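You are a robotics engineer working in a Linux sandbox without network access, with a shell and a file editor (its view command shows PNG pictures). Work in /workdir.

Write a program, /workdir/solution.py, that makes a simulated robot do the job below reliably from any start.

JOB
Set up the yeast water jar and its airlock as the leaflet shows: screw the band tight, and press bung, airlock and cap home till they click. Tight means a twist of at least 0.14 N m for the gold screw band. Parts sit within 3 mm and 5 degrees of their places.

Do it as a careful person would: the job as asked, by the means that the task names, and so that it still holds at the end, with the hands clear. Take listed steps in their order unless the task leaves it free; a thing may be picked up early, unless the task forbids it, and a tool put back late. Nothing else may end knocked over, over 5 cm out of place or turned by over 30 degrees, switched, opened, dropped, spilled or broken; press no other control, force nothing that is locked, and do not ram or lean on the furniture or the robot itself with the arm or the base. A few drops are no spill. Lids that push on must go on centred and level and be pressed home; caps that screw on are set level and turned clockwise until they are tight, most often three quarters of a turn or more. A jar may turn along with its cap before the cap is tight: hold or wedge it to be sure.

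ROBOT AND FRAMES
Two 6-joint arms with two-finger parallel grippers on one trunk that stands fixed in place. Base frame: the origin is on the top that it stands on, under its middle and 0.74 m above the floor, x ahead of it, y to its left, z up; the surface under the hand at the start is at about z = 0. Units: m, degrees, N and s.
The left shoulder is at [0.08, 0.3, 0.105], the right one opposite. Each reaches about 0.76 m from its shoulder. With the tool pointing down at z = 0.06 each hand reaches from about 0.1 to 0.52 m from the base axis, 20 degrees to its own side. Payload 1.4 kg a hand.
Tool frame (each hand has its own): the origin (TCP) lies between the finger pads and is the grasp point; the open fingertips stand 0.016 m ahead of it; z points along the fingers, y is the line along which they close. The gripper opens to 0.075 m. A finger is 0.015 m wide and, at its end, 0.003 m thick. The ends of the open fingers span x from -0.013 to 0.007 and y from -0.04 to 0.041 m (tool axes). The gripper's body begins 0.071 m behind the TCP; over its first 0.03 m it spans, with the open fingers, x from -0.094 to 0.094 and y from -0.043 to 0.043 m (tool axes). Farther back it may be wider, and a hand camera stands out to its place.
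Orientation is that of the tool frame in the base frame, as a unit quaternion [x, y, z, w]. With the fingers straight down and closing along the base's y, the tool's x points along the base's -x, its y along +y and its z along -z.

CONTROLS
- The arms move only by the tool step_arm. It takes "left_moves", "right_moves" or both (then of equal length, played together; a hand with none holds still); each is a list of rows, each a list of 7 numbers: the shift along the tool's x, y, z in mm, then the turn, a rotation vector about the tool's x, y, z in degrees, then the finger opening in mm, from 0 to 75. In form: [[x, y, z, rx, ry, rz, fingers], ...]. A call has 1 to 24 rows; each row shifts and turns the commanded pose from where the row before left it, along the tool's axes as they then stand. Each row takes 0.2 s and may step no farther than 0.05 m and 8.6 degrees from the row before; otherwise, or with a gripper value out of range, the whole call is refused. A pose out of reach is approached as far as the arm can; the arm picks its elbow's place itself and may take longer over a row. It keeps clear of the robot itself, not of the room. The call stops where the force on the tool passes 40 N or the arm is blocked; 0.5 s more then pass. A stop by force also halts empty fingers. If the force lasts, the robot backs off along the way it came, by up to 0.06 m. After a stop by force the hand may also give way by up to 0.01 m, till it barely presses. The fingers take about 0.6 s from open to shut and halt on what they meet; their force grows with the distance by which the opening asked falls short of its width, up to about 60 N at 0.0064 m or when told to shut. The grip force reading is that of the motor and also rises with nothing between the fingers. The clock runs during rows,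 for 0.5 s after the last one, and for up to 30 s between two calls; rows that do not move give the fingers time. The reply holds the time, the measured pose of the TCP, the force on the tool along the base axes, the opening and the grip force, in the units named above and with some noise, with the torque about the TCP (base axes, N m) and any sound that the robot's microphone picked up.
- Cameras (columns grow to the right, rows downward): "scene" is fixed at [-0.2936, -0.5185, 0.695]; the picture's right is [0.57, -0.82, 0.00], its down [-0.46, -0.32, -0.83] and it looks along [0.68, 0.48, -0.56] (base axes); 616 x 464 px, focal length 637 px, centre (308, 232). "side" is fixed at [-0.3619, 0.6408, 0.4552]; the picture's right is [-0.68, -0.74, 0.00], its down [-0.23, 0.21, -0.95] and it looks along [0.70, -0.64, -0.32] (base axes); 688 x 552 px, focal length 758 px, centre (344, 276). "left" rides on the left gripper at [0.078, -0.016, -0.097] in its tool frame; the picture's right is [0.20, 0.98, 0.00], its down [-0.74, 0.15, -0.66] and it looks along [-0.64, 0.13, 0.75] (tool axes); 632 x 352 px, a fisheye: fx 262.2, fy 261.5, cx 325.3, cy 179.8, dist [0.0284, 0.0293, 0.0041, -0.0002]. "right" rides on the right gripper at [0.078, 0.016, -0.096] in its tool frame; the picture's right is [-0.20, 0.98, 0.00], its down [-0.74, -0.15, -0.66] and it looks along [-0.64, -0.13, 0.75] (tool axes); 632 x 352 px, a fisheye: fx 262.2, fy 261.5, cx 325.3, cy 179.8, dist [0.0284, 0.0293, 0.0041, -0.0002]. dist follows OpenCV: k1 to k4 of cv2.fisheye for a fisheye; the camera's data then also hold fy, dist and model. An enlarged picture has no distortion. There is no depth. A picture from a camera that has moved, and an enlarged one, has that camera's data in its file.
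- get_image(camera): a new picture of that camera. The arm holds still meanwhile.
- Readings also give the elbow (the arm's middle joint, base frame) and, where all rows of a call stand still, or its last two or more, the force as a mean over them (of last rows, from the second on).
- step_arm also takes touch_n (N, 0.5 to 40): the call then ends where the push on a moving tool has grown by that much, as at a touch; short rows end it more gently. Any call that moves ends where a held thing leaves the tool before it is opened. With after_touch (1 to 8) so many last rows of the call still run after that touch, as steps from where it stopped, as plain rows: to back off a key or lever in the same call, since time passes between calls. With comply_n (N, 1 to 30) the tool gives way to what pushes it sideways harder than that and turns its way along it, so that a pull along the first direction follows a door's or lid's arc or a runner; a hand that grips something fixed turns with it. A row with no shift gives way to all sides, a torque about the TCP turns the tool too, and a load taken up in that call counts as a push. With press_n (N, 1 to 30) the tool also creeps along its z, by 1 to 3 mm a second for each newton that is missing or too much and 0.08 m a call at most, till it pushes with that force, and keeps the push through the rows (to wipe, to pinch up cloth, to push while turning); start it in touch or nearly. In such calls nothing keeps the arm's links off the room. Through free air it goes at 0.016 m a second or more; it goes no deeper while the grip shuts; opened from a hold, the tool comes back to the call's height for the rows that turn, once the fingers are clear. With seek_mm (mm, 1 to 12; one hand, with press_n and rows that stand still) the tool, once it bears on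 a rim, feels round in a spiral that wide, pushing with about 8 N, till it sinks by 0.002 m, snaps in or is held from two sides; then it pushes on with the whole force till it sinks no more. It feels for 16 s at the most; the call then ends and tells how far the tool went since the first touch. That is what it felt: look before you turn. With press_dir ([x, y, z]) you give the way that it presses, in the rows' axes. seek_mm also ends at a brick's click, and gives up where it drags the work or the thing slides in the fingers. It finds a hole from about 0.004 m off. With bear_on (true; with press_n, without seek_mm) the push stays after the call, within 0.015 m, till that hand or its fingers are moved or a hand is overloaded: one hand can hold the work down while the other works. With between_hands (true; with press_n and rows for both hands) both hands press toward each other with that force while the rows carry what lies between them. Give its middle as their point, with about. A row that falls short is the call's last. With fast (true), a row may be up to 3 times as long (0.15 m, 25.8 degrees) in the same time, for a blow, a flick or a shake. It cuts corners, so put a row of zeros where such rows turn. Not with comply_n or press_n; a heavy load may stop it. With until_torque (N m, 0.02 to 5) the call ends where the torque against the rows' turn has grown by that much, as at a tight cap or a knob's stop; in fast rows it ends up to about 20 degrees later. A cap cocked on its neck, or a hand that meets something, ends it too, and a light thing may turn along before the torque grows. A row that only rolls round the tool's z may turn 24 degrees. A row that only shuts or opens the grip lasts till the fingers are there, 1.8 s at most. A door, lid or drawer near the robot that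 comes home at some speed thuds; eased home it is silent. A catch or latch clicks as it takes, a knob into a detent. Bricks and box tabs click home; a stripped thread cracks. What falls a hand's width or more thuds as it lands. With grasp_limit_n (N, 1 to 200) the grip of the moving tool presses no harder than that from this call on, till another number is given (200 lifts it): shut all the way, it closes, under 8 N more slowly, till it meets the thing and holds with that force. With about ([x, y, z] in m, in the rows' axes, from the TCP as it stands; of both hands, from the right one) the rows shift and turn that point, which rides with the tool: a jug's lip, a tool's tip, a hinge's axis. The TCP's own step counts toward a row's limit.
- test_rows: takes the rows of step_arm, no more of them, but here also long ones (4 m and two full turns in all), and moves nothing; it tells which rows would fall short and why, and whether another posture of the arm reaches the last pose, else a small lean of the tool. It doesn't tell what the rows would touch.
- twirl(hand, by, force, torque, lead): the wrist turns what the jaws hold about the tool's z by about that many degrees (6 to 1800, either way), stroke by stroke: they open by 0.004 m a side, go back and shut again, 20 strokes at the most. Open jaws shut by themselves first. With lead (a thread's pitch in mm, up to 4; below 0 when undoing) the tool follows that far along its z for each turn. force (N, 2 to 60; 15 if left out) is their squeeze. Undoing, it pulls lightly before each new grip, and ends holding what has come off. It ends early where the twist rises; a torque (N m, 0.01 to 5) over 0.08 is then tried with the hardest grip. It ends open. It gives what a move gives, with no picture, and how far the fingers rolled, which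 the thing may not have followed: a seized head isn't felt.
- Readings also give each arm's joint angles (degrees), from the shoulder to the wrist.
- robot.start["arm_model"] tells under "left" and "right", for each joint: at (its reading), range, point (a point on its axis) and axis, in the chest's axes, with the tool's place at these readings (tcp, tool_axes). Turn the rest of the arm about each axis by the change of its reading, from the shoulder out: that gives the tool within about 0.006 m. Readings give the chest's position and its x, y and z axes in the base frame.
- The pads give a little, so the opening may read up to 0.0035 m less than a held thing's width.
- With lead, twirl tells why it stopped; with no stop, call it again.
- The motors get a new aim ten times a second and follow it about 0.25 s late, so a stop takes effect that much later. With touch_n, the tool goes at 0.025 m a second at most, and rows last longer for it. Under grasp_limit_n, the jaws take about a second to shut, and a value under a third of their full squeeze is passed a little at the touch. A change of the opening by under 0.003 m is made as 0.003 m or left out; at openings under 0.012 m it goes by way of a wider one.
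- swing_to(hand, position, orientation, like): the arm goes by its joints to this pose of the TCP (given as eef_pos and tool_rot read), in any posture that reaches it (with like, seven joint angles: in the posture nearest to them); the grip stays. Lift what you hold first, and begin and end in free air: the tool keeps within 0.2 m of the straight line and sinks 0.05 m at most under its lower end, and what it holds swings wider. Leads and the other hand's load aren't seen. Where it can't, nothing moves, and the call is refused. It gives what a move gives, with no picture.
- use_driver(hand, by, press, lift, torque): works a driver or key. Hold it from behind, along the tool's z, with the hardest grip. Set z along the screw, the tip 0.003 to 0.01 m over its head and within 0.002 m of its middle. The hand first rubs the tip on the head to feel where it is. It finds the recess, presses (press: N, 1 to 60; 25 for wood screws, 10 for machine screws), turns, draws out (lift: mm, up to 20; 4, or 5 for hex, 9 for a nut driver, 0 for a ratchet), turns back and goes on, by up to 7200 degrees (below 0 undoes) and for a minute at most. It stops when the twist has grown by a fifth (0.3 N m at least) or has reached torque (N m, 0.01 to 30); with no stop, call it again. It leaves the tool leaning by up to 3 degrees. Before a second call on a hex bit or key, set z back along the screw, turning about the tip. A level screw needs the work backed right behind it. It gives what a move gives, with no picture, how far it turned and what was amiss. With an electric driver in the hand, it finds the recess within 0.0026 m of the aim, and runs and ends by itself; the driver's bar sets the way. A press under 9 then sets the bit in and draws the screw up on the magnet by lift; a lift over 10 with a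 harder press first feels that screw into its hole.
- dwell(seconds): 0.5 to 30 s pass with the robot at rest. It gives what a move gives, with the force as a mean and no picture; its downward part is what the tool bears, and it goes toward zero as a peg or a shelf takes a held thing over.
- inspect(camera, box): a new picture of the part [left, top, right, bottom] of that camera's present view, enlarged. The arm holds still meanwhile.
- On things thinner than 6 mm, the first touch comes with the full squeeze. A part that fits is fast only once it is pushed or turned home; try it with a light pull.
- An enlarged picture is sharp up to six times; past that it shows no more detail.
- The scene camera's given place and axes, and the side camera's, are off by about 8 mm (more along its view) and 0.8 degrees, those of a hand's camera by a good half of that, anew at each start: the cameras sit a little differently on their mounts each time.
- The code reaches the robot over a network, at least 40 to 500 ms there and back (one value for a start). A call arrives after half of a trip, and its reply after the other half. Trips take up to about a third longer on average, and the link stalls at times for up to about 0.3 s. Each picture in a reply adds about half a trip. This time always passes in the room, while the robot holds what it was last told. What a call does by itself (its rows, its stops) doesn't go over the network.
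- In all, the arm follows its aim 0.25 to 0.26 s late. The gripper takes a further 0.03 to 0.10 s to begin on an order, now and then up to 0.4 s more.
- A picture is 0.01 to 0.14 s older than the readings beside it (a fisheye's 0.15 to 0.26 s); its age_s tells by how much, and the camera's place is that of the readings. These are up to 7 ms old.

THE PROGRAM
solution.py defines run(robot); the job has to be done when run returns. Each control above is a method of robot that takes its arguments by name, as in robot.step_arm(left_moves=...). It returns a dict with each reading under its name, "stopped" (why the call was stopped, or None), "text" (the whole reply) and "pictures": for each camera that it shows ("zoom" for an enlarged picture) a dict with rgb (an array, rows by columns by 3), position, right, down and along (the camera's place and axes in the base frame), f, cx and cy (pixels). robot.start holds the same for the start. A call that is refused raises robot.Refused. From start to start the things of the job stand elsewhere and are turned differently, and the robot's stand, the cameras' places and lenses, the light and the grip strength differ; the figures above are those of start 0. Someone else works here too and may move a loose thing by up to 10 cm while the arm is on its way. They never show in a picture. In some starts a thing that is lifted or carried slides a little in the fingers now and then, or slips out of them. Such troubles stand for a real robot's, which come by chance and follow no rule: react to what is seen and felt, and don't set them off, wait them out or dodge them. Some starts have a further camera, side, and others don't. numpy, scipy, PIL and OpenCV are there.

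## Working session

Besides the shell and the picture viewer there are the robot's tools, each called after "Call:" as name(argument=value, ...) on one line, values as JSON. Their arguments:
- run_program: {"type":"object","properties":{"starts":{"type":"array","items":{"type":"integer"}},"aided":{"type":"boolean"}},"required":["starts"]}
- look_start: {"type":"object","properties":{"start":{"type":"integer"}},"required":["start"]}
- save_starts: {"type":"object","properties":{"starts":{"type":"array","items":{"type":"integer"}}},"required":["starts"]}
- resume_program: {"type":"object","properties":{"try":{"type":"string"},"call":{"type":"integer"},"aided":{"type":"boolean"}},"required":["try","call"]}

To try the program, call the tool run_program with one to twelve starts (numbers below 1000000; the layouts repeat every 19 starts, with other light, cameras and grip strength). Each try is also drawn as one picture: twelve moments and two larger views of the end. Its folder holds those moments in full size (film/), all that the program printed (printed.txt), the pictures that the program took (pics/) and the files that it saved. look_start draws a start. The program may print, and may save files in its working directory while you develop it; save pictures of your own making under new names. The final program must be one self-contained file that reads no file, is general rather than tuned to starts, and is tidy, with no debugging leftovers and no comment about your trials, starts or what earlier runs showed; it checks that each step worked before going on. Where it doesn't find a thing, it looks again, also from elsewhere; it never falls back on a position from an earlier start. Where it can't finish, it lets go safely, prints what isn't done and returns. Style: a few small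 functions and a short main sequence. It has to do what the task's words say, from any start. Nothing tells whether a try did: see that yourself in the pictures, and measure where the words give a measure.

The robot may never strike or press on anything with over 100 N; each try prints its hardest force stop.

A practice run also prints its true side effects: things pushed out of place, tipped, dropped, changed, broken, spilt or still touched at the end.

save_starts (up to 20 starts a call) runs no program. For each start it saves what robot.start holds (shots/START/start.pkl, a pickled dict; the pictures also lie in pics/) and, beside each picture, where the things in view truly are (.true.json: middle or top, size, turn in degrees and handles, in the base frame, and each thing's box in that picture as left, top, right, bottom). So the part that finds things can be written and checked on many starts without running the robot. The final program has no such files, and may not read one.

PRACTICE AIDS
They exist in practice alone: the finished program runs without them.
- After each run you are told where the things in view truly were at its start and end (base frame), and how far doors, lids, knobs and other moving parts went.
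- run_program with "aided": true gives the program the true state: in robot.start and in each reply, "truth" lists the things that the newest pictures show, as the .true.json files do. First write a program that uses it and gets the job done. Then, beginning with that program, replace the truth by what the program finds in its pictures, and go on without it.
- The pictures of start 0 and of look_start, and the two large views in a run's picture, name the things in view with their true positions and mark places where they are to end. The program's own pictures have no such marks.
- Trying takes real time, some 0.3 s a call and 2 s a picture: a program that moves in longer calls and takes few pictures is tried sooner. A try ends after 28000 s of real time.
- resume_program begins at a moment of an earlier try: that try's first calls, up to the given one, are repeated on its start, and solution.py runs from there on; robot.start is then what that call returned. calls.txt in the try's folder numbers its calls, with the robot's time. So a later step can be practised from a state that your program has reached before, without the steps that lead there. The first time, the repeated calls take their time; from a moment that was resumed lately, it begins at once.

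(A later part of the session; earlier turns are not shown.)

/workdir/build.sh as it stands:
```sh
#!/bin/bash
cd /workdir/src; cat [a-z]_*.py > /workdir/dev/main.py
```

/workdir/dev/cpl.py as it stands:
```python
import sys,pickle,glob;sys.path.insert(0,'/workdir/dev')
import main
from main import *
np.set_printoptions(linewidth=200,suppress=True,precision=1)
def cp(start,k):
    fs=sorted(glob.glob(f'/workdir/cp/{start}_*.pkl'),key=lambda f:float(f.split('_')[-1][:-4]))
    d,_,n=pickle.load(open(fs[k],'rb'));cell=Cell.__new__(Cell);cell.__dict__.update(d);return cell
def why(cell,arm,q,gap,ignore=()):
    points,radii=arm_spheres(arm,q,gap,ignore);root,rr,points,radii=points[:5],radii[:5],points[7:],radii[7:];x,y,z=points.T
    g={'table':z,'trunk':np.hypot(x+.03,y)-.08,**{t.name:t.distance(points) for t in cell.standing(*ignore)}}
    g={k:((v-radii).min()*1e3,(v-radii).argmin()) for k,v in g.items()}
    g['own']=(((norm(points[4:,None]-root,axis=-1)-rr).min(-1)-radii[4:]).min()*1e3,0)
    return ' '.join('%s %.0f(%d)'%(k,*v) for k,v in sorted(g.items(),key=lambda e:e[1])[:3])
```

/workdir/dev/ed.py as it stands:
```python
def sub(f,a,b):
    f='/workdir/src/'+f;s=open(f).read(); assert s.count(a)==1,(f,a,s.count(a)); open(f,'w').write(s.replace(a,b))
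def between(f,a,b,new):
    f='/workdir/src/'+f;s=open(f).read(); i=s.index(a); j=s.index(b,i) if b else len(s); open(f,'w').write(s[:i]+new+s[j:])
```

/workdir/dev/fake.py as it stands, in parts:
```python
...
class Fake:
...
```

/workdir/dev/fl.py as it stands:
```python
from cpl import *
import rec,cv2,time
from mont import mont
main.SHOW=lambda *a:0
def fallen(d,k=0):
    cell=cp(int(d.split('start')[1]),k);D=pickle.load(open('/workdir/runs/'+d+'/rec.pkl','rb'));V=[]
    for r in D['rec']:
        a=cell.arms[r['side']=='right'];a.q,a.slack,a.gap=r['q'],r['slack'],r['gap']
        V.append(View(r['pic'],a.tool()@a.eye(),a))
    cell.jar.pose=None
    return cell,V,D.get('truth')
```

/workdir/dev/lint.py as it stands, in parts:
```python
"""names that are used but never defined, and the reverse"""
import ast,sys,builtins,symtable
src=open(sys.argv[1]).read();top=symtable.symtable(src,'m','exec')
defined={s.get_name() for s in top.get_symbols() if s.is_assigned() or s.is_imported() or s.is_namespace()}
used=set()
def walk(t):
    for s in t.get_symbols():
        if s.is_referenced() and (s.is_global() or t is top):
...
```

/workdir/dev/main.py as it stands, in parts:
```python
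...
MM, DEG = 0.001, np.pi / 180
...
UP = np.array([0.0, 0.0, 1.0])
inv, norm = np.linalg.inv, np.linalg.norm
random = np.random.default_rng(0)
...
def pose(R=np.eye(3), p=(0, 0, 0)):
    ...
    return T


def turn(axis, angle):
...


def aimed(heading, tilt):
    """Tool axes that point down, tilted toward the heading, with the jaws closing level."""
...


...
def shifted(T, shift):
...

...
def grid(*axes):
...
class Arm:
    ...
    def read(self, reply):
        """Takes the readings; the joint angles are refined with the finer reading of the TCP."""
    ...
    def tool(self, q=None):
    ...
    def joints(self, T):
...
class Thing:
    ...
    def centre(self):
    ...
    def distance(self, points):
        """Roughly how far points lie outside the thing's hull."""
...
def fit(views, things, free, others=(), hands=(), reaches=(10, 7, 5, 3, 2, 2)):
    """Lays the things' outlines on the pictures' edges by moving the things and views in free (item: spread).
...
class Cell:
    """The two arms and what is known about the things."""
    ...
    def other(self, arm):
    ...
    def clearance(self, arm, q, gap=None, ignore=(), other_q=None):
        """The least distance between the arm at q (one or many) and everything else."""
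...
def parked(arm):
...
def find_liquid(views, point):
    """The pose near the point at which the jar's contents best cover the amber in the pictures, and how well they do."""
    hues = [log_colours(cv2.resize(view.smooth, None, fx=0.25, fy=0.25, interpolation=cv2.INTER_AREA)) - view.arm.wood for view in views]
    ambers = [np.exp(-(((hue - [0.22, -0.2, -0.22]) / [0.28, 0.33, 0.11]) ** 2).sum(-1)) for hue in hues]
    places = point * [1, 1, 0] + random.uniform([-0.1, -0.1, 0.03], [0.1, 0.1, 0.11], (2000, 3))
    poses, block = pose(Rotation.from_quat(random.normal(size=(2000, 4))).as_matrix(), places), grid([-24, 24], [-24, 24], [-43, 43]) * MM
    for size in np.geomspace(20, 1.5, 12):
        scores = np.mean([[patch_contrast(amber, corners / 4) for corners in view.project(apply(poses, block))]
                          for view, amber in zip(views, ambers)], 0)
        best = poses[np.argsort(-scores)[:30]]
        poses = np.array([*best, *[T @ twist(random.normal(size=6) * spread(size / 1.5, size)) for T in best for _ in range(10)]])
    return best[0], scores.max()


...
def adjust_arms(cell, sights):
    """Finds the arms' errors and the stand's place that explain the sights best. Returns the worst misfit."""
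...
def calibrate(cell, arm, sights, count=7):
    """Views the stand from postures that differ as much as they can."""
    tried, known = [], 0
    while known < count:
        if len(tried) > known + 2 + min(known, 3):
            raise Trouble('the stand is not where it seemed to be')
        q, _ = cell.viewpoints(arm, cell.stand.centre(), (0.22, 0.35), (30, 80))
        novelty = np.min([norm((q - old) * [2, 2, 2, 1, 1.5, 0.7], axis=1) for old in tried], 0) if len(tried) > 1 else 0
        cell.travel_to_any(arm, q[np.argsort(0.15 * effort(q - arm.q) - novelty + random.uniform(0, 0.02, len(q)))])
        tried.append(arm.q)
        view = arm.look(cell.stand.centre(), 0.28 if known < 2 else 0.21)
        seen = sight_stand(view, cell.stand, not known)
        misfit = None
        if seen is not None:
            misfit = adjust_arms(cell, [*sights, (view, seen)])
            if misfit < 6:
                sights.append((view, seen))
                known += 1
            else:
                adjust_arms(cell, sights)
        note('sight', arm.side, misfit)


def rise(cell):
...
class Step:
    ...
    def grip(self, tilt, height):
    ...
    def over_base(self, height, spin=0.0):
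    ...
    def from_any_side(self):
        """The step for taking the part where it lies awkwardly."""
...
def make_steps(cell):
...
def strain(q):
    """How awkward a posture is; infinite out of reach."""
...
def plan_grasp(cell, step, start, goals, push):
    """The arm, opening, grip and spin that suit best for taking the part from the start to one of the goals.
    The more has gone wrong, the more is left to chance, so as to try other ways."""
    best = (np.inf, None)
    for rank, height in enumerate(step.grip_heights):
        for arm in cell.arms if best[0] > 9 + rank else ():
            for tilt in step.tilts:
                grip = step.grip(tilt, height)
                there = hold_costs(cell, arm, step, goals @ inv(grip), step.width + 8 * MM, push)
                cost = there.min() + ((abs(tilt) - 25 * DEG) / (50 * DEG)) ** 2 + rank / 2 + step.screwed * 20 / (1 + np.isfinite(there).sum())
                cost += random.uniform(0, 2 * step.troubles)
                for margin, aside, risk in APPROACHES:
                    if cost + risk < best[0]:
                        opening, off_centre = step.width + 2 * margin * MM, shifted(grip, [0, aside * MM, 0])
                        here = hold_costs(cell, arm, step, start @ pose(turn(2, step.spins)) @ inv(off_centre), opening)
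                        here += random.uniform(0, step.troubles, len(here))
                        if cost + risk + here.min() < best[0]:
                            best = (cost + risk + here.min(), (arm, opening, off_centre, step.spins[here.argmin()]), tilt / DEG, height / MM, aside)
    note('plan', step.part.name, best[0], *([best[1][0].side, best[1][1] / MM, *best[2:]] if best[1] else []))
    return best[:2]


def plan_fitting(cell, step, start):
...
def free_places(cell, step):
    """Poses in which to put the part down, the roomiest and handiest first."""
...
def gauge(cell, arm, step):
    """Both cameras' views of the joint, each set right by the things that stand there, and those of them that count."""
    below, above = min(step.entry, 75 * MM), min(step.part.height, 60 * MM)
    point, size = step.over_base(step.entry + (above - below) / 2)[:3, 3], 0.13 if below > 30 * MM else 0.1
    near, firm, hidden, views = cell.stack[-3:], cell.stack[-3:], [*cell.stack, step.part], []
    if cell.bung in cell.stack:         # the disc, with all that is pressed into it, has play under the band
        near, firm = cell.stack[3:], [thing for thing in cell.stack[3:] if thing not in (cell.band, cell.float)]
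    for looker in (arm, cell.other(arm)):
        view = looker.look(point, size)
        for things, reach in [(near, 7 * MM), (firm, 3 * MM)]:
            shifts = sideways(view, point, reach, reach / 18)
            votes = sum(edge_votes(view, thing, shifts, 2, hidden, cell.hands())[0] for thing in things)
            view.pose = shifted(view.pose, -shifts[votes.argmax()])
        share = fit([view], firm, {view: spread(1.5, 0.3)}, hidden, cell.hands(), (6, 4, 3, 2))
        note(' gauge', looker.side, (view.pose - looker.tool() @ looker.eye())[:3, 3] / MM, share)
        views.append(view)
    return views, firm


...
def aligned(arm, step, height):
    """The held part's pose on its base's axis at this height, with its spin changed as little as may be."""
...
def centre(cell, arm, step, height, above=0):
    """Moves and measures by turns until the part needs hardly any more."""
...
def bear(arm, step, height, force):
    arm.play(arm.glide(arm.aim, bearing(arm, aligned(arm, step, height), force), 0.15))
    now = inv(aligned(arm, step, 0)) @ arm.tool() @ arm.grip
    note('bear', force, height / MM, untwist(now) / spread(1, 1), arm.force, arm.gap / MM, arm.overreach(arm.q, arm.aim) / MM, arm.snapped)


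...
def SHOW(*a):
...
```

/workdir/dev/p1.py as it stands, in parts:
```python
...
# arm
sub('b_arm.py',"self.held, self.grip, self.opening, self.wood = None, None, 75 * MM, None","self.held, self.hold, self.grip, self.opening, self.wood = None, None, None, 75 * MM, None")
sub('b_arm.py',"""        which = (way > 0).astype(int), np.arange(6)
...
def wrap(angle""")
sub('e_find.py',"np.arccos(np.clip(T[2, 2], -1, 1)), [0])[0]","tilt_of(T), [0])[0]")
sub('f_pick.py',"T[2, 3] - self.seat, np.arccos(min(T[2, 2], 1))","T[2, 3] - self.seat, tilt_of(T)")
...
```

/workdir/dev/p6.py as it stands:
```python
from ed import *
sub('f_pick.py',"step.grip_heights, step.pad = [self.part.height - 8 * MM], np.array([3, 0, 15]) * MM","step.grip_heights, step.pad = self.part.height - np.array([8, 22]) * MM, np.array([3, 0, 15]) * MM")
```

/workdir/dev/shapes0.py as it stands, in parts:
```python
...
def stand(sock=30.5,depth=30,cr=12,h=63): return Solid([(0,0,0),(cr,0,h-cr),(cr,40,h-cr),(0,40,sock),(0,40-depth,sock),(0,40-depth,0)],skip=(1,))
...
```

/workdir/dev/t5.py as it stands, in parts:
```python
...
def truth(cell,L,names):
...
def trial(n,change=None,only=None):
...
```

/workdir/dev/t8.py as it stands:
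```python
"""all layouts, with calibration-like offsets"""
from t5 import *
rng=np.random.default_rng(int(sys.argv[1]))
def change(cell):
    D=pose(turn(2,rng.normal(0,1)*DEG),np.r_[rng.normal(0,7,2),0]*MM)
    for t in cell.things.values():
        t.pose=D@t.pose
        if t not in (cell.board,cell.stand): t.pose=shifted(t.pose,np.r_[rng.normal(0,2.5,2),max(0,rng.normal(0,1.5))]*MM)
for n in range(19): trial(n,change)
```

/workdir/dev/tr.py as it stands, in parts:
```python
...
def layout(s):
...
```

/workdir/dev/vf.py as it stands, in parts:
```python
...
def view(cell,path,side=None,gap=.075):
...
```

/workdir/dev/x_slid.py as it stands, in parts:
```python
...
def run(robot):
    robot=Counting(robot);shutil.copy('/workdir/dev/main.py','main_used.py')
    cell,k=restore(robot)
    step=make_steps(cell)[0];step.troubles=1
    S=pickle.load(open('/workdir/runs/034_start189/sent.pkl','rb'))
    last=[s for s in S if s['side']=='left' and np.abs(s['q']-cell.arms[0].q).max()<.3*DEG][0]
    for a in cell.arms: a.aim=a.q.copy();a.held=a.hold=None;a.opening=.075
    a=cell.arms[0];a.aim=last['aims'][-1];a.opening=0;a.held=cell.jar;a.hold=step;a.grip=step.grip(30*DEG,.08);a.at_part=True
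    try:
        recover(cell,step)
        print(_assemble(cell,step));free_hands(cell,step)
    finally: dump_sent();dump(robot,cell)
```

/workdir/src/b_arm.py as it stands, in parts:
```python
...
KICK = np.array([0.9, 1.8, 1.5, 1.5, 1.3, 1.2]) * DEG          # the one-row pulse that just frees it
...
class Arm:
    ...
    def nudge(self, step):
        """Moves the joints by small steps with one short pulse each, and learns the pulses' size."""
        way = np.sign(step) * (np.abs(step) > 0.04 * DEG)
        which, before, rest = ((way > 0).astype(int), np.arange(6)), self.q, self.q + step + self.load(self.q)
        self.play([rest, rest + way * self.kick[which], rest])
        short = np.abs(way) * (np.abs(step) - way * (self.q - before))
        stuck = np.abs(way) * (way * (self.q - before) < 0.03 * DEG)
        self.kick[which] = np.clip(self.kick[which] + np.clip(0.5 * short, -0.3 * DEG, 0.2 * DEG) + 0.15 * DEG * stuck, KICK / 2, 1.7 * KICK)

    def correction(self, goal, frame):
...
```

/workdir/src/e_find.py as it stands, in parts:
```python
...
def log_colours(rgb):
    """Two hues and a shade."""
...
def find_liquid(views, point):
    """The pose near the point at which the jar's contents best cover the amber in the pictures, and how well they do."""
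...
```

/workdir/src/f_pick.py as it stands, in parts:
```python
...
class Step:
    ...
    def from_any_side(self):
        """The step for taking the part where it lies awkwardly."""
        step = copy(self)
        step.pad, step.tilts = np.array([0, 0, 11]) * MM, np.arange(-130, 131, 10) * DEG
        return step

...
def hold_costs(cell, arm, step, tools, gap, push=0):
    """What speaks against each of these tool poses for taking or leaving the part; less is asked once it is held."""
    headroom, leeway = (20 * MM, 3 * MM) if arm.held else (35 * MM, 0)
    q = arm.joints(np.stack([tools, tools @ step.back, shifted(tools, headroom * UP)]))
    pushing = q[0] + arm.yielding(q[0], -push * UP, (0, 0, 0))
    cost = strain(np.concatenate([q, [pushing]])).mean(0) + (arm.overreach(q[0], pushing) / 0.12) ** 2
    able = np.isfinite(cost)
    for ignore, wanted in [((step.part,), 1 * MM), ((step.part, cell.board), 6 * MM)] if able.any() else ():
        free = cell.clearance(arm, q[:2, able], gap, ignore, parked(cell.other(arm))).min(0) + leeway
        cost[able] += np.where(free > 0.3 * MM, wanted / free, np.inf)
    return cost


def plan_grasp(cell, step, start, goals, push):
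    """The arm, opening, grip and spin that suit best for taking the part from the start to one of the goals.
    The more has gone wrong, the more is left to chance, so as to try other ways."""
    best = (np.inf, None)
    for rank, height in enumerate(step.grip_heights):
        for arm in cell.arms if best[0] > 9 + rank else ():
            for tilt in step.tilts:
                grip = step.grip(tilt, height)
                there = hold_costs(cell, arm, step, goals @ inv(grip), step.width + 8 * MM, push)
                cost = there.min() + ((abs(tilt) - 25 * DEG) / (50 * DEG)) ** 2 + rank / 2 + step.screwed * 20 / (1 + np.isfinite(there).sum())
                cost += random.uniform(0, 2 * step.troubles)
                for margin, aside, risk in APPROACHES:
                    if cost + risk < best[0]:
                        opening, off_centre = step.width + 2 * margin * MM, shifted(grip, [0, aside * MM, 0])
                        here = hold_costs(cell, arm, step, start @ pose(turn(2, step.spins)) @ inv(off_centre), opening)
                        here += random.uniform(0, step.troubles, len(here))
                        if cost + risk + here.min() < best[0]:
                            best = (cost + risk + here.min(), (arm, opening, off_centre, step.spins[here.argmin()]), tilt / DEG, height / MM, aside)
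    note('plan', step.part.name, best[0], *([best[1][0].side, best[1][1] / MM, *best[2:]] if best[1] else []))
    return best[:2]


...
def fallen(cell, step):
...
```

View /tmp/a.jpg

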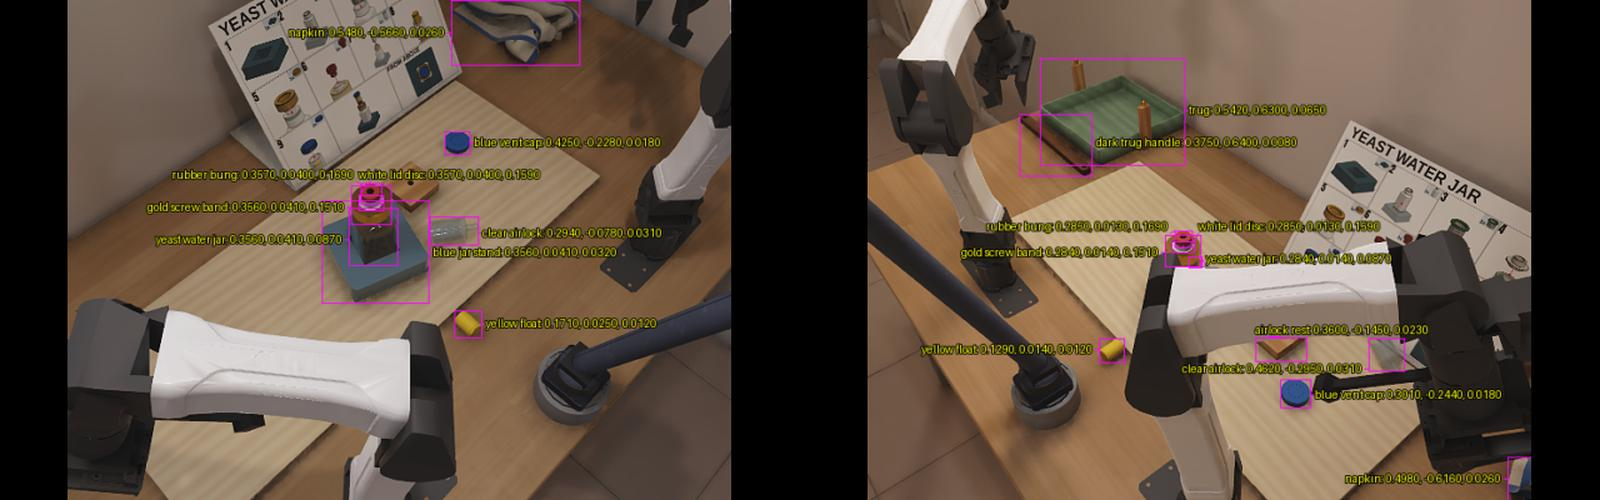

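```bash
cd /workdir/dev; cat > final.py <<'E'
"""strips the logging from dev/main.py"""
import re,sys
s=open('/workdir/dev/main.py').read()
def sub(a,b):
    global s
    assert s.count(a)==1,a
    s=s.replace(a,b)
s,n=re.subn(r'def note\(\*a\):\n.*\n\n\n','',s);assert n==1
s,n=re.subn(r'def SHOW\(\*a\):\n.*\n\n\n','',s);assert n==1
s=re.sub(r'(?m)^ *(note|SHOW)\(.*\n','',s)
sub("        share = fit([view], firm,","        fit([view], firm,")
sub("    now = inv(aligned(arm, step, 0)) @ arm.tool() @ arm.grip\n","")
sub("""        misfit = None
        if seen is not None:
            misfit = adjust_arms(cell, [*sights, (view, seen)])
            if misfit < 6:
""","""        if seen is not None:
            if adjust_arms(cell, [*sights, (view, seen)]) < 6:
""")
sub("step.spins[here.argmin()]), tilt / DEG, height / MM, aside)","step.spins[here.argmin()]))")
sub("    return best[:2]\n","    return best\n")
open(sys.argv[1],'w').write(s)
E
python3 final.py /tmp/final.py; python3 lint.py /tmp/final.py; wc /tmp/final.py; grep -n "note\|SHOW\|print(\|open(\|import " /tmp/final.py; awk 'length>140' /tmp/final.py | wc -l; awk 'length>140{print FNR": "length}' /tmp/final.py | tr '\n' ' '; sed -n '/^def patch_contrast/,/^def sight_stand/p' /tmp/final.py
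```

```text
unused globals {'run'}
 1677 10987 83732 /tmp/final.py
7:from contextlib import suppress
8:from copy import copy
10:import cv2
11:import numpy as np
12:from scipy.optimize import least_squares
13:from scipy.spatial.transform import Rotation
1654:            print(f'{step.part.name}: {trouble}')
1674:        print(trouble)
1677:    print('Not done: ' + ', '.join(undone) if undone else 'Done.')
2
278: 141 1213: 143 def patch_contrast(image, corners):
    """How much brighter the image is within the corners' hull than around it."""
    mask = np.zeros(image.shape, np.uint8)
    for label, size in [(1, 1.3), (2, 1.0)]:
        hull = cv2.convexHull((16 * (corners.mean(0) + size * (corners - corners.mean(0))) - 8).astype(np.int32))
        cv2.fillConvexPoly(mask, hull, label, shift=4)
    means = np.bincount(mask.ravel(), image.ravel(), 3) / (np.bincount(mask.ravel(), minlength=3) + 10)
    return means[2] - means[1]


def find_liquid(views, point):
    """The pose near the point at which the jar's contents best cover the amber in the pictures, and how well they do."""
    hues = [log_colours(cv2.resize(view.smooth, None, fx=0.25, fy=0.25, interpolation=cv2.INTER_AREA)) - view.arm.wood for view in views]
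    ambers = [np.exp(-(((hue - [0.22, -0.2, -0.22]) / [0.28, 0.33, 0.11]) ** 2).sum(-1)) for hue in hues]
    places = point * [1, 1, 0] + random.uniform([-0.1, -0.1, 0.03], [0.1, 0.1, 0.11], (2000, 3))
    poses, block = pose(Rotation.from_quat(random.normal(size=(2000, 4))).as_matrix(), places), grid([-24, 24], [-24, 24], [-43, 43]) * MM
    for size in np.geomspace(20, 1.5, 12):
        scores = np.mean([[patch_contrast(amber, corners / 4) for corners in view.project(apply(poses, block))]
                          for view, amber in zip(views, ambers)], 0)
        best = poses[np.argsort(-scores)[:30]]
        poses = np.array([*best, *[T @ twist(random.normal(size=6) * spread(size / 1.5, size)) for T in best for _ in range(10)]])
    return best[0], scores.max()


def examine_jar(cell, jar, spot):
    """Like examine, but from several sides, for a jar that may have fallen in any way."""
    views, point, fits = [], spot + 60 * MM * UP, []
    try:
        for size in (0.32, 0.32, 0.24, 0.24, 0.24):
            jar.pose = pose(p=point * [1, 1, 0] + 50 * MM * UP)         # keeps the arms clear of it
            views.append(close_view(cell, point, size, views))
            if len(views) > 1:
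                liquid, score = find_liquid(views[-4:], point)
                point = liquid[:3, 3]
                if score < 0.2:
                    return 0, None
        for end in (0, np.pi):
            poses = liquid @ pose(turn(0, end) @ turn(2, np.arange(0, 90, 15) * DEG)) @ pose(p=-45.5 * MM * UP)
            share = locate(views[2:], jar, poses, grid(*[np.arange(-6, 7, 2)] * 3) * MM, 2, spread(5, 6), cell.hiding(jar))
            fits.append((share * np.interp(tilt_of(jar.pose) / DEG, [95, 105, 180], [1, 0.9, 0.6]) * min(score / 0.35, 1), jar.pose))
        return max(fits, key=lambda entry: entry[0])
    finally:
        jar.pose = None


def likely_spots(cell, thing, was):
    """Where the thing was, then the spots of its colour, then those that are seen from elsewhere."""
    if was is not None:
        yield apply(was, thing.middle) * [1, 1, 0]
    for attempt in range(3):
        if attempt or was is not None:
            look_around(cell)
        yield from colour_spots(cell, thing)


def find(cell, thing, doubt=0):
    """Examines the likely spots until the thing's outline fits well, the more so the more doubt there is; else keeps the best fit."""
    was, thing.pose, cell.searching, fits = thing.pose, None, True, [(0, None)]
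    look = examine_jar if thing is cell.jar and (was is not None or doubt) else examine
    for spot in likely_spots(cell, thing, was):
        with suppress(Blocked):
            fits.append(look(cell, thing, spot))
        if fits[-1][0] > (1.45 + 0.1 * doubt) * thing.least:
            break
    share, T = max(fits, key=lambda entry: entry[0])
    if share < 1.15 * thing.least:
        raise Trouble(f'the {thing.name} cannot be found')
    ideal = resting(cell, thing, apply(T, thing.middle) * [1, 1, 0], tilt_of(T), [0])[0]
    sunk = (apply(ideal, thing.middle) - apply(T, thing.middle))[2]
    thing.pose, cell.searching = shifted(T, UP * np.clip(sunk, 0, 6 * MM)), False


def find_stack(cell):
    """Finds the stand again; if it has been moved, so has all that is on it."""
    was = cell.stand.pose
    try:
        find(cell, cell.stand)
        moved = untwist(squared(inv(was) @ cell.stand.pose)) * [1, 1, 0, 0, 0, 1]
    finally:
        cell.stand.pose = was
    if (np.abs(moved) > spread(4, 3)).any():
        for thing in cell.stack:
            thing.pose = was @ twist(moved) @ inv(was) @ thing.pose


def sight_stand(view, stand, rough):
```

```bash
cd /workdir/dev; sed -n '278p;1213p' /tmp/final.py; cat > p7.py <<'E'
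from ed import *
sub('b_arm.py',"""        self.kick[which] = np.clip(self.kick[which] + np.clip(0.5 * short, -0.3 * DEG, 0.2 * DEG) + 0.15 * DEG * stuck, KICK / 2, 1.7 * KICK)
""","""        change = np.clip(0.5 * short, -0.3 * DEG, 0.2 * DEG) + 0.15 * DEG * stuck
        self.kick[which] = np.clip(self.kick[which] + change, KICK / 2, 1.7 * KICK)
""")
sub('f_pick.py',"""                cost = there.min() + ((abs(tilt) - 25 * DEG) / (50 * DEG)) ** 2 + rank / 2 + step.screwed * 20 / (1 + np.isfinite(there).sum())
                cost += random.uniform(0, 2 * step.troubles)
""","""                cost = there.min() + ((abs(tilt) - 25 * DEG) / (50 * DEG)) ** 2 + rank / 2
                cost += step.screwed * 20 / (1 + np.isfinite(there).sum()) + random.uniform(0, 2 * step.troubles)
""")
sub('e_find.py',"""    hues = [log_colours(cv2.resize(view.smooth, None, fx=0.25, fy=0.25, interpolation=cv2.INTER_AREA)) - view.arm.wood for view in views]
    ambers = [np.exp(-(((hue - [0.22, -0.2, -0.22]) / [0.28, 0.33, 0.11]) ** 2).sum(-1)) for hue in hues]
    places = point * [1, 1, 0] + random.uniform([-0.1, -0.1, 0.03], [0.1, 0.1, 0.11], (2000, 3))
    poses, block = pose(Rotation.from_quat(random.normal(size=(2000, 4))).as_matrix(), places), grid([-24, 24], [-24, 24], [-43, 43]) * MM
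""","""    ambers, block = [amber_map(view) for view in views], grid([-24, 24], [-24, 24], [-43, 43]) * MM
    places = point * [1, 1, 0] + random.uniform([-0.1, -0.1, 0.03], [0.1, 0.1, 0.11], (2000, 3))
    poses = pose(Rotation.from_quat(random.normal(size=(2000, 4))).as_matrix(), places)
""")
sub('e_find.py','def patch_contrast','''def amber_map(view):
    """How much the picture, at a quarter of its size, looks like the yeast water."""
    colours = log_colours(cv2.resize(view.smooth, None, fx=0.25, fy=0.25, interpolation=cv2.INTER_AREA)) - view.arm.wood
    return np.exp(-(((colours - [0.22, -0.2, -0.22]) / [0.28, 0.33, 0.11]) ** 2).sum(-1))


def patch_contrast''')
E
python3 p7.py; ../build.sh; python3 final.py /tmp/final.py; python3 lint.py /tmp/final.py; cat > fj7.py <<'E'
from fl import *
for d in ('035_start178','036_start189'):
    cell,V,T=fallen(d)
    for spot in ([0,0,0],[.08,.05,0],[-.1,.15,0],[.05,-.2,0],[0,.25,0]):
        L,s=find_liquid([V[0],V[2]],cell.stand.centre()+spot);print(spot,(L[:3,3]-cell.stand.centre())*1e3,round(s,2))
E
python3 fj7.py; (OMP_NUM_THREADS=1 timeout 400 python3 t8.py 11 > /tmp/t8a.txt 2>&1 &  OMP_NUM_THREADS=1 timeout 400 python3 t8.py 13 > /tmp/t8b.txt 2>&1; wait); grep -c FAIL /tmp/t8a.txt /tmp/t8b.txt; wc -l /tmp/t8[ab].txt; grep -v "^[0-9]*: " /tmp/t8a.txt /tmp/t8b.txt | head; grep ": the\|: no " /tmp/t8[ab].txt | cut -c1-200
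```

```text
        self.kick[which] = np.clip(self.kick[which] + np.clip(0.5 * short, -0.3 * DEG, 0.2 * DEG) + 0.15 * DEG * stuck, KICK / 2, 1.7 * KICK)
                cost = there.min() + ((abs(tilt) - 25 * DEG) / (50 * DEG)) ** 2 + rank / 2 + step.screwed * 20 / (1 + np.isfinite(there).sum())
unused globals {'run'}
[0, 0, 0] [  0.36 -17.65  49.35] 0.41
[0.08, 0.05, 0] [  1.95 -19.54  49.76] 0.41
[-0.1, 0.15, 0] [  7.6  -22.97  40.81] 0.39
[0.05, -0.2, 0] [ 29.42 -68.47 -66.99] 0.33
[0, 0.25, 0] [134.48 215.07  68.64] 0.14
[0, 0, 0] [-32.56  -1.88  53.21] 0.62
[0.08, 0.05, 0] [-34.77  -0.95  53.81] 0.62
[-0.1, 0.15, 0] [-32.8  -1.2  51.1] 0.61
[0.05, -0.2, 0] [  44.33 -178.47   -3.78] 0.26
[0, 0.25, 0] [ 47.54 375.23  42.21] 0.32
/tmp/t8a.txt:0
/tmp/t8b.txt:0
  18 /tmp/t8a.txt
  19 /tmp/t8b.txt
  37 total
```

```bash
cd /workdir/dev; tail -2 /tmp/t8a.txt | cut -c1-200; cat > t12.py <<'E'
from t5 import *
import faulthandler;faulthandler.dump_traceback_later(60,repeat=True)
rng=np.random.default_rng(11)
def change(cell):
    D=pose(turn(2,rng.normal(0,1)*DEG),np.r_[rng.normal(0,7,2),0]*MM)
    for t in cell.things.values():
        t.pose=D@t.pose
        if t not in (cell.board,cell.stand): t.pose=shifted(t.pose,np.r_[rng.normal(0,2.5,2),max(0,rng.normal(0,1.5))]*MM)
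for n in range(18):
    rng.normal(0,1);rng.normal(0,7,2)
    for _ in range(9): rng.normal(0,2.5,2);rng.normal(0,1.5)
trial(18,change)
E
timeout 130 python3 -u t12.py 2>&1 | cut -c1-600 | head -50
```

```text
16: ov96|air 6 r60 o54 h52 a0|ov159|air 4 l40 o54 h67 a0|ov113|cap 5 l44 |ov125|  12 414
17: ov49|air 6 r50 o54 h52 a0|ov159|air 3 l40 o54 h67 a0|ov96|cap 4 l40 |ov95|  17 432
18: ov68|air 7 r80 o54 h52 a0|ov156|air 3 l40 o54 h67 a0|ov103|flo inf|flo inf|flo inf|flo inf|flo inf|flo inf|flo inf|flo inf|flo inf|flo inf|flo inf|flo inf|flo inf|flo inf|flo inf|flo inf|flo inf|flo inf|flo inf|flo 10 r90 |flo 27 r-45 |Timeout (0:01:00)!
Thread 0x00007f5e16107780 (most recent call first):
  File "/workdir/dev/main.py", line 407 in radial
  File "/workdir/dev/main.py", line 412 in distance
  File "/workdir/dev/main.py", line 663 in clearance
  File "/workdir/dev/main.py", line 1218 in hold_costs
  File "/workdir/dev/main.py", line 1237 in plan_grasp
  File "/workdir/dev/main.py", line 1356 in plan_relay
  File "/workdir/dev/main.py", line 1388 in pick
  File "/workdir/dev/main.py", line 1613 in work
  File "/workdir/dev/main.py", line 1690 in assemble
  File "/workdir/dev/t5.py", line 37 in trial
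  File "/workdir/dev/t12.py", line 12 in <module>
flo inf|flo inf|flo inf|flo inf|flo inf|flo inf|flo inf|flo inf|flo inf|flo inf|flo inf|flo inf|flo inf|flo inf|flo inf|flo inf|flo inf|flo inf|flo inf|flo inf|flo inf|flo inf|flo inf|flo inf|flo inf|flo inf|flo inf|Timeout (0:01:00)!
Thread 0x00007f5e16107780 (most recent call first):
  File "/workdir/dev/main.py", line 41 in turn
  File "/workdir/dev/main.py", line 110 in chain
  File "/workdir/dev/main.py", line 183 in frames
  File "/workdir/dev/main.py", line 186 in tool
  File "/workdir/dev/main.py", line 202 in overreach
  File "/workdir/dev/main.py", line 1215 in hold_costs
  File "/workdir/dev/main.py", line 1237 in plan_grasp
  File "/workdir/dev/main.py", line 1356 in plan_relay
  File "/workdir/dev/main.py", line 1388 in pick
  File "/workdir/dev/main.py", line 1613 in work
  File "/workdir/dev/main.py", line 1690 in assemble
  File "/workdir/dev/t5.py", line 37 in trial
  File "/workdir/dev/t12.py", line 12 in <module>
flo inf|flo 9 r90 |flo inf|flo inf|flo inf|
```

```bash
cd /workdir/dev; ls -d ../runs/*_start{18,37,56,75,94,113,132,151,170,189} 2>/dev/null | tr '\n' ' '; grep -h "plan float" ../runs/03*_start{151,170,176,195,157}/log.txt 2>/dev/null; cat > t13.py <<'E'
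from t5 import *
from cpl import cp
main.note=lambda *a:0
for n in range(19):
    L=tr.layout(n)
    for k,t in L.items():
        if k not in('board','airlock') and t['tilt']>5: print(n,k,np.array(t['centre'])*1e3,t['tilt'],t['yaw'],'edge',L['board']['centre'][0]*1e3-170)
cell=cp(189,0);print(cell.float.centre()*1e3,cell.board.pose[:3,3]*1e3,cell.board.distance(cell.float.centre()[None])*1e3)
for a in cell.arms: a.held=None
for dx in (-4,-2,0,2,3,4,6):
    cell=Cell(Fake(18));L=tr.layout(18);rise(cell);truth(cell,L,L);cell.searching=False
    steps=make_steps(cell)
    for st in steps[:6]: st.part.pose=st.over_base(st.seat)
    cell.float.pose=shifted(cell.float.pose,[dx*MM,0,0]);t=time.time()
    c,p=plan_fitting(cell,steps[6],cell.float.pose);print(dx,round(c,1),p and (p[0].side,p[1]),round(time.time()-t,1))
E
python3 t13.py
```

```text
../runs/010_start37 ../runs/011_start37 ../runs/012_start37 ../runs/027_start151 ../runs/029_start151 ../runs/032_start170 ../runs/033_start189 ../runs/034_start189 ../runs/036_start189 ../runs/038_start189 ../runs/039_start189 plan float inf
plan float 4.17 left 40.0 45.0 31.0 0
plan float inf
plan float 4.26 left 40.0 50.0 31.0 0
plan float inf
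plan float 4.4 right 40.0 40.0 31.0 0
plan float inf
plan float 4.19 left 40.0 45.0 31.0 0
plan float inf
plan float 4.23 right 40.0 50.0 31.0 0
plan float inf
plan float 4.34 right 40.0 45.0 31.0 0
plan float inf
plan float 5.13 left 40.0 90.0 31.0 0
plan float 13.15 left 32.0 110.0 31.0 0
plan float 5.13 left 40.0 90.0 31.0 0
plan float 9.48 left 32.0 90.0 31.0 0
plan float 10.1 left 32.0 90.0 31.0 0
1 float [175.  42.  12.] 90 -90.0 edge 200.0
5 float [171.  25.  12.] 90 88.0 edge 200.0
16 float [176. -15.  12.] 89 -90.0 edge 200.0
18 float [129.  14.  12.] 89 95.0 edge 150.0
[128.2  13.4  14.7] [319.2  20.5  -0. ] [21.]
-4 inf None 3.6
-2 inf None 3.6
0 inf None 3.5
2 inf None 3.7
3 inf None 3.4
4 inf None 3.7
6 inf None 3.8
```

```bash
cd /workdir/dev; cat > t14.py <<'E'
from t5 import *
from cpl import why
main.note=lambda *a:0
n=int(sys.argv[1])
for dx,dz in ((-4,0),(-2,0),(0,0),(0,2.5),(2,0),(3,0),(4,0),(4,2.5),(6,0),(8,0)):
    cell=Cell(Fake(n));L=tr.layout(n);rise(cell);truth(cell,L,L);cell.searching=False
    steps=make_steps(cell);step=steps[6]
    for st in steps[:6]: st.part.pose=st.over_base(st.seat)
    cell.float.pose=shifted(cell.float.pose,[dx*MM,0,dz*MM]);t=time.time()
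    place=[p for p in free_places(cell,step)][6:14];goals=np.concatenate([p@pose(turn(2,step.spins)) for p in place[:8:2]])
    out=[]
    for hold in (step,step.from_any_side()):
        c,p=plan_grasp(cell,hold,cell.float.pose,goals,0);out+=['%.1f'%c,p and (p[0].side,round(p[1]*1e3))]
    print(dx,dz,*out,round(time.time()-t,1),flush=True)
E
(OMP_NUM_THREADS=1 python3 t14.py 18 > /tmp/a.txt 2>&1 &  OMP_NUM_THREADS=1 python3 t14.py 1  > /tmp/b.txt 2>&1; wait); cat /tmp/a.txt /tmp/b.txt; grep -A60 "CHECKPOINT float" ../runs/032_start170/log.txt | cut -c1-150 | head -40
```

```text
-4 0 inf None inf None 8.1
-2 0 inf None 25.1 ('left', 30) 7.9
0 0 inf None 25.2 ('left', 30) 7.5
0 2.5 inf None 11.1 ('left', 32) 8.2
2 0 inf None 25.2 ('left', 30) 7.8
3 0 inf None 25.2 ('left', 30) 7.5
4 0 inf None 25.2 ('left', 30) 7.2
4 2.5 inf None 11.1 ('left', 32) 7.2
6 0 inf None 25.2 ('left', 30) 7.5
8 0 inf None inf None 7.3
-4 0 5.2 ('right', 40) 5.2 ('right', 40) 7.4
-2 0 5.2 ('right', 40) 5.2 ('right', 40) 7.7
0 0 5.1 ('right', 40) 5.2 ('right', 40) 7.8
0 2.5 4.8 ('left', 40) 4.9 ('right', 40) 6.9
2 0 5.1 ('left', 40) 5.1 ('right', 40) 8.5
3 0 4.9 ('left', 40) 5.1 ('right', 40) 6.9
4 0 4.9 ('left', 40) 5.1 ('right', 40) 6.7
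4 2.5 4.7 ('left', 40) 4.9 ('right', 40) 6.1
6 0 4.9 ('left', 40) 5.1 ('right', 40) 6.9
8 0 4.9 ('left', 40) 5.1 ('right', 40) 6.7
CHECKPOINT float call 736 t 1063.3
plan float inf
plan float 4.17 left 40.0 45.0 31.0 0
plan float inf
plan float 4.26 left 40.0 50.0 31.0 0
plan float inf
plan float 4.4 right 40.0 40.0 31.0 0
plan float inf
plan float 4.19 left 40.0 45.0 31.0 0
plan float inf
plan float 4.23 right 40.0 50.0 31.0 0
plan float inf
plan float 4.34 right 40.0 45.0 31.0 0
plan float inf
plan float 5.13 left 40.0 90.0 31.0 0
plan float 13.15 left 32.0 110.0 31.0 0
pregrasp 0.57 [ 0.44 -0.44 -2.42  0.97 -1.44  0.  ] [-68.31  -9.14 126.63  52.16  24.15 104.  ]
  -> show35
sunk [ 0.24 -0.2  -0.1   0.7  -0.3  -0.05] [ 0.24  0.22 -0.05]
gripped 23.7 [ 0.15 -0.45  0.42  0.81 -0.34 -0.05]
plan float 5.13 left 40.0 90.0 31.0 0
pregrasp 0.53 [-1.67  3.68  2.92 -0.02 -0.94  0.03] [-21.58  35.06  67.57  74.54   5.22 -24.53]
  -> show36
sunk [ 0.14 -0.4  -1.24  0.86  0.79 -0.29] [-0.16 -0.27  1.28]
gripped 23.7 [ 0.54  0.01  1.13  0.73  1.12 -0.33]
 gauge left [0.06 0.23 0.99] [0.   0.62 0.4 ]
 gauge right [ 0.09 -0.19 -0.19] [0.55 0.25 0.29]
 rough 0.48 0.45
 refine [0.48 0.57 0.32 0.34] on base [ 2.99 -0.02 88.89  0.32  0.43 -0.11]
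  -> show37
 measure [ 1.33 -0.07  0.26  0.13  0.08  0.02] 23.7
 gauge left [-0.03  0.31  1.38] [0.   0.55 0.39]
 gauge right [ 0.09 -0.19 -0.19] [0.59 0.22 0.29]
 refine [0.52 0.59 0.3  0.35] on base [-2.03 -0.43 87.31  0.44 -0.43 -0.11]
  -> show38
 measure [ 1.44 -0.01  0.69  0.24  1.33  0.05] 23.7
 gauge left [-0.01  0.29  0.98] [0.   0.65 0.35]
 gauge right [ 0.09 -0.19 -0.19] [0.56 0.24 0.31]
 refine [0.47 0.55 0.37 0.34] on base [-3.01 -0.49 84.21  0.24 -0.87  0.13]
  -> show39
```

```bash
cd /workdir/dev; cat > t15.py <<'E'
from t5 import *
from cpl import why
main.note=lambda *a:0
n=18
cell=Cell(Fake(n));L=tr.layout(n);rise(cell);truth(cell,L,L);cell.searching=False
steps=make_steps(cell);step=steps[6].from_any_side()
for st in steps[:6]: st.part.pose=st.over_base(st.seat)
def table(grips,op):
  rows=[]
  for arm in cell.arms:
    for name,g in grips:
        tools=cell.float.pose@pose(turn(2,step.spins))@inv(g)
        q=arm.joints(np.stack([tools,tools@step.back,shifted(tools,.035*UP)]));s=strain(q).mean(0)
        for k in np.where(np.isfinite(s))[0]:
            c=cell.clearance(arm,q[:2,k],op,(cell.float,),parked(cell.other(arm)))
            rows.append((c.min(),arm,name,k,s[k],q[c.argmin(),k],c.argmin()))
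  for c,arm,name,k,s,q,w in sorted(rows,key=lambda r:-r[0])[:8]: print('%.1f'%(c*1e3),arm.side,name,k*6,'%.1f'%s,q/DEG,w,why(cell,arm,q,op,(cell.float,)))
for h in (31,24,17.5):
  print('h',h);table([(round(t/DEG),step.grip(t,h*MM)) for t in step.tilts],.032)
print('ends')
R=aimed(0,np.pi/2)@turn(2,np.pi/2);table([('end',inv(pose(R,.0175*UP-R@step.pad)))],.049)
E
python3 t15.py
```

```text
h 31
-0.5 left 110 198 2.0 [-72.2  -5.1 134.4  36.9  24.4 103. ] 0 table -0(10) trunk 3(107) stand 3(173)
-2.1 left 110 204 2.1 [-71.3  -9.7 140.6  29.7  25.9 103.5] 0 table -2(10) stand 0(173) trunk 2(107)
-2.2 left -100 30 0.7 [-57.6  -5.  143.   18.8  23.3 -64.9] 0 table -2(7) trunk 2(173) stand 3(146)
-2.5 left 110 192 1.9 [-68.8  -4.3 121.2  56.8  23.5 107. ] 1 jar -2(173) band -2(173) strainer 3(173)
-3.6 right -100 324 0.8 [ 57.5   2.7 138.3  14.6 -30.1  56.1] 0 table -4(6) stand -1(146) board 1(42)
-3.6 left -100 36 0.8 [-55.9  -7.3 148.5  10.4  26.5 -64.6] 0 table -4(7) board 5(59) stand 7(104)
-3.6 left 110 210 2.3 [-70.2 -14.  146.7  22.2  27.6 103.9] 0 stand -4(173) table -4(10) trunk 3(107)
-4.0 left -100 24 0.7 [-59.2  -2.  137.3  26.5  20.2 -65.5] 0 trunk -4(173) jar -2(3) table -1(7)
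h 24
-0.6 left 110 198 2.2 [-70.6  -4.6 133.8  37.6  24.7 104.7] 0 table -1(10) stand 3(173) jar 3(173)
-2.2 left 110 204 2.4 [-69.5  -9.1 140.   30.5  26.5 105.3] 0 table -2(10) stand 0(173) jar 9(173)
-2.3 left -100 30 0.7 [-56.1  -4.1 142.1  19.4  23.8 -63.4] 0 table -2(7) board 2(43) stand 3(146)
-2.6 left -100 342 8.1 [-66.4  29.8  95.1  74.9   4.8 -72. ] 0 trunk -3(173) stand -0(104) table 1(6)
-3.7 left -100 36 0.8 [-54.3  -6.3 147.6  11.1  27.2 -63.1] 0 table -4(7) board -0(43) stand 3(146)
-3.7 left 110 210 2.8 [-68.3 -13.3 146.1  23.   28.4 105.8] 0 stand -4(173) table -4(10) trunk 10(107)
-4.4 right -90 318 0.8 [ 59.   -5.  149.   -0.5 -23.8  62.3] 0 table -4(6) trunk -1(173) board -1(42)
-4.4 left -90 42 0.8 [-59.  -15.8 157.9  -1.6  17.7 -70.7] 0 table -4(7) trunk -1(173) board 4(43)
h 17.5
0.2 left 100 198 1.7 [-76.5  -6.8 136.   33.8  13.4  97.9] 0 table 0(10) trunk 0(148) board 12(23)
-0.0 left 100 192 1.7 [-77.1  -1.8 129.6  40.9  12.4  97.6] 0 trunk -0(105) table 2(10) jar 5(173)
-0.0 right 100 192 3.3 [  80.7   25.3   96.3   72.    -7.6 -104.2] 0 trunk -0(105) table 2(10) jar 5(173)
-1.4 left 110 198 2.4 [-64.1  -8.9 126.9  51.9  26.  111.8] 1 jar -1(173) band 0(173) strainer 5(173)
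-1.5 left 100 204 1.7 [-75.9 -11.6 142.2  26.3  14.4  98.1] 0 table -1(10) trunk 0(107) board 12(23)
-1.5 right 100 156 3.1 [  74.5   -4.2  135.6   28.7  -18.5 -109.3] 0 table -1(11) trunk 0(106) jar 3(173)
-2.1 right -100 12 2.8 [67.4 33.1 77.3 84.5 -4.3 62.8] 1 jar -2(144) band 6(144) strainer 11(144)
-2.2 right 100 162 2.8 [  75.8    0.   129.3   36.3  -16.2 -108.7] 0 jar -2(173) table 0(11) trunk 0(144)
ends
-3.1 right end 138 0.6 [ 70.7  -8.4 144.    4.3 -16.6 -17.9] 0 board -3(8) table 3(10) stand 23(86)
-3.4 right end 144 0.6 [ 72.3  -5.  137.8  12.7 -13.8 -18.1] 0 board -3(8) table 3(10) stand 23(134)
-3.7 right end 150 0.6 [ 73.7  -1.1 131.6  20.7 -11.2 -18.2] 0 board -4(10) table 4(10) stand 24(90)
-4.1 right end 156 0.7 [ 75.    3.2 125.2  28.3  -8.8 -18. ] 0 board -4(10) table 4(10) stand 21(138)
-4.6 right end 162 0.7 [ 76.2   7.9 118.8  35.7  -6.5 -17.6] 0 board -5(10) table 5(10) stand 23(138)
-5.2 right end 168 0.8 [ 77.2  12.8 112.2  42.9  -4.5 -17.1] 0 board -5(10) table 5(10) stand 22(142)
-5.5 right end 180 1.1 [ 79.1  23.4  98.7  57.2  -0.9 -15.9] 0 board -5(6) table 7(6) trunk 22(0)
-5.8 right end 192 2.3 [ 80.5  34.8  84.6  71.6   2.1 -14.3] 0 board -6(6) table 6(6) trunk 14(0)
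```

```bash
cd /workdir/dev; cat > p8.py <<'E'
from ed import *
sub('f_pick.py',"""        step.pad, step.tilts = np.array([0, 0, 11]) * MM, np.arange(-130, 131, 10) * DEG
""","""        step.pad, step.tilts = np.array([0, 0, 12]) * MM, np.arange(-130, 131, 10) * DEG
        if self.part.name == 'float':
            step.grip_heights = np.array([31, 18, 8]) * MM
""")
sub('f_pick.py','''less is asked once it is held."""
    headroom, leeway = (20 * MM, 3 * MM) if arm.held else (35 * MM, 0)''','''less is asked once it is held,
    or when there has been trouble with it."""
    headroom, leeway = (20 * MM, 3 * MM) if arm.held else (35 * MM, min(step.troubles, 4) * 0.6 * MM)''')
E
python3 p8.py; ../build.sh; cat > t14.py <<'E'
from t5 import *
from cpl import why
last=[0]
def note(*a): last[0]=a[5:]
main.note=note
n=18;tb=int(sys.argv[1])
for dx,dy,dz in ((-6,0,0),(-4,0,-1),(-2,3,0),(0,0,0),(0,0,2.5),(2,-3,0),(3,0,-1.5),(4,4,0),(6,0,0),(8,0,0)):
    cell=Cell(Fake(n));L=tr.layout(n);rise(cell);truth(cell,L,L);cell.searching=False
    steps=make_steps(cell);step=steps[6];step.troubles=tb
    for st in steps[:6]: st.part.pose=st.over_base(st.seat)
    cell.float.pose=shifted(cell.float.pose,np.array([dx,dy,dz])*MM);t=time.time()
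    place=[p for p in free_places(cell,step)][6:14];goals=np.concatenate([p@pose(turn(2,step.spins)) for p in place[:8:2]])
    c,p=plan_grasp(cell,step.from_any_side(),cell.float.pose,goals,0)
    print(dx,dy,dz,'%.1f'%c,p and (p[0].side,round(p[1]*1e3)),np.round(last[0]),round(time.time()-t,1),flush=True)
E
(OMP_NUM_THREADS=1 python3 t14.py 0 > /tmp/a.txt 2>&1 &  OMP_NUM_THREADS=1 python3 t14.py 2  > /tmp/b.txt 2>&1; wait); cat /tmp/a.txt /tmp/b.txt
```

```text
-6 0 0 10.2 ('left', 32) [100.   8.   0.] 11.4
-4 0 -1 11.7 ('left', 32) [100.   8.   0.] 11.0
-2 3 0 10.2 ('left', 32) [100.   8.   0.] 10.5
0 0 0 12.8 ('left', 30) [100.   8.  -2.] 10.2
0 0 2.5 10.0 ('left', 32) [110.  31.   0.] 3.4
2 -3 0 10.6 ('left', 40) [100.  18.   0.] 7.1
3 0 -1.5 12.1 ('left', 30) [100.  18.  -2.] 10.3
4 4 0 9.5 ('left', 40) [100.  18.   0.] 6.6
6 0 0 11.2 ('left', 30) [100.  18.   2.] 10.3
8 0 0 12.0 ('left', 30) [100.  18.  -2.] 10.4
-6 0 0 12.7 ('left', 40) [100.   8.   0.] 11.6
-4 0 -1 13.4 ('left', 32) [100.   8.   0.] 10.9
-2 3 0 11.1 ('left', 40) [110.  31.   0.] 10.5
0 0 0 13.2 ('left', 30) [110.  31.  -2.] 10.8
0 0 2.5 10.9 ('left', 30) [-100.   31.    2.] 6.8
2 -3 0 12.1 ('left', 40) [100.  18.   0.] 10.4
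3 0 -1.5 12.2 ('left', 32) [100.  18.   0.] 10.0
4 4 0 9.0 ('left', 40) [100.  18.   0.] 6.8
6 0 0 11.1 ('left', 32) [100.  18.   0.] 10.4
8 0 0 11.4 ('left', 32) [100.  18.   0.] 10.2
```

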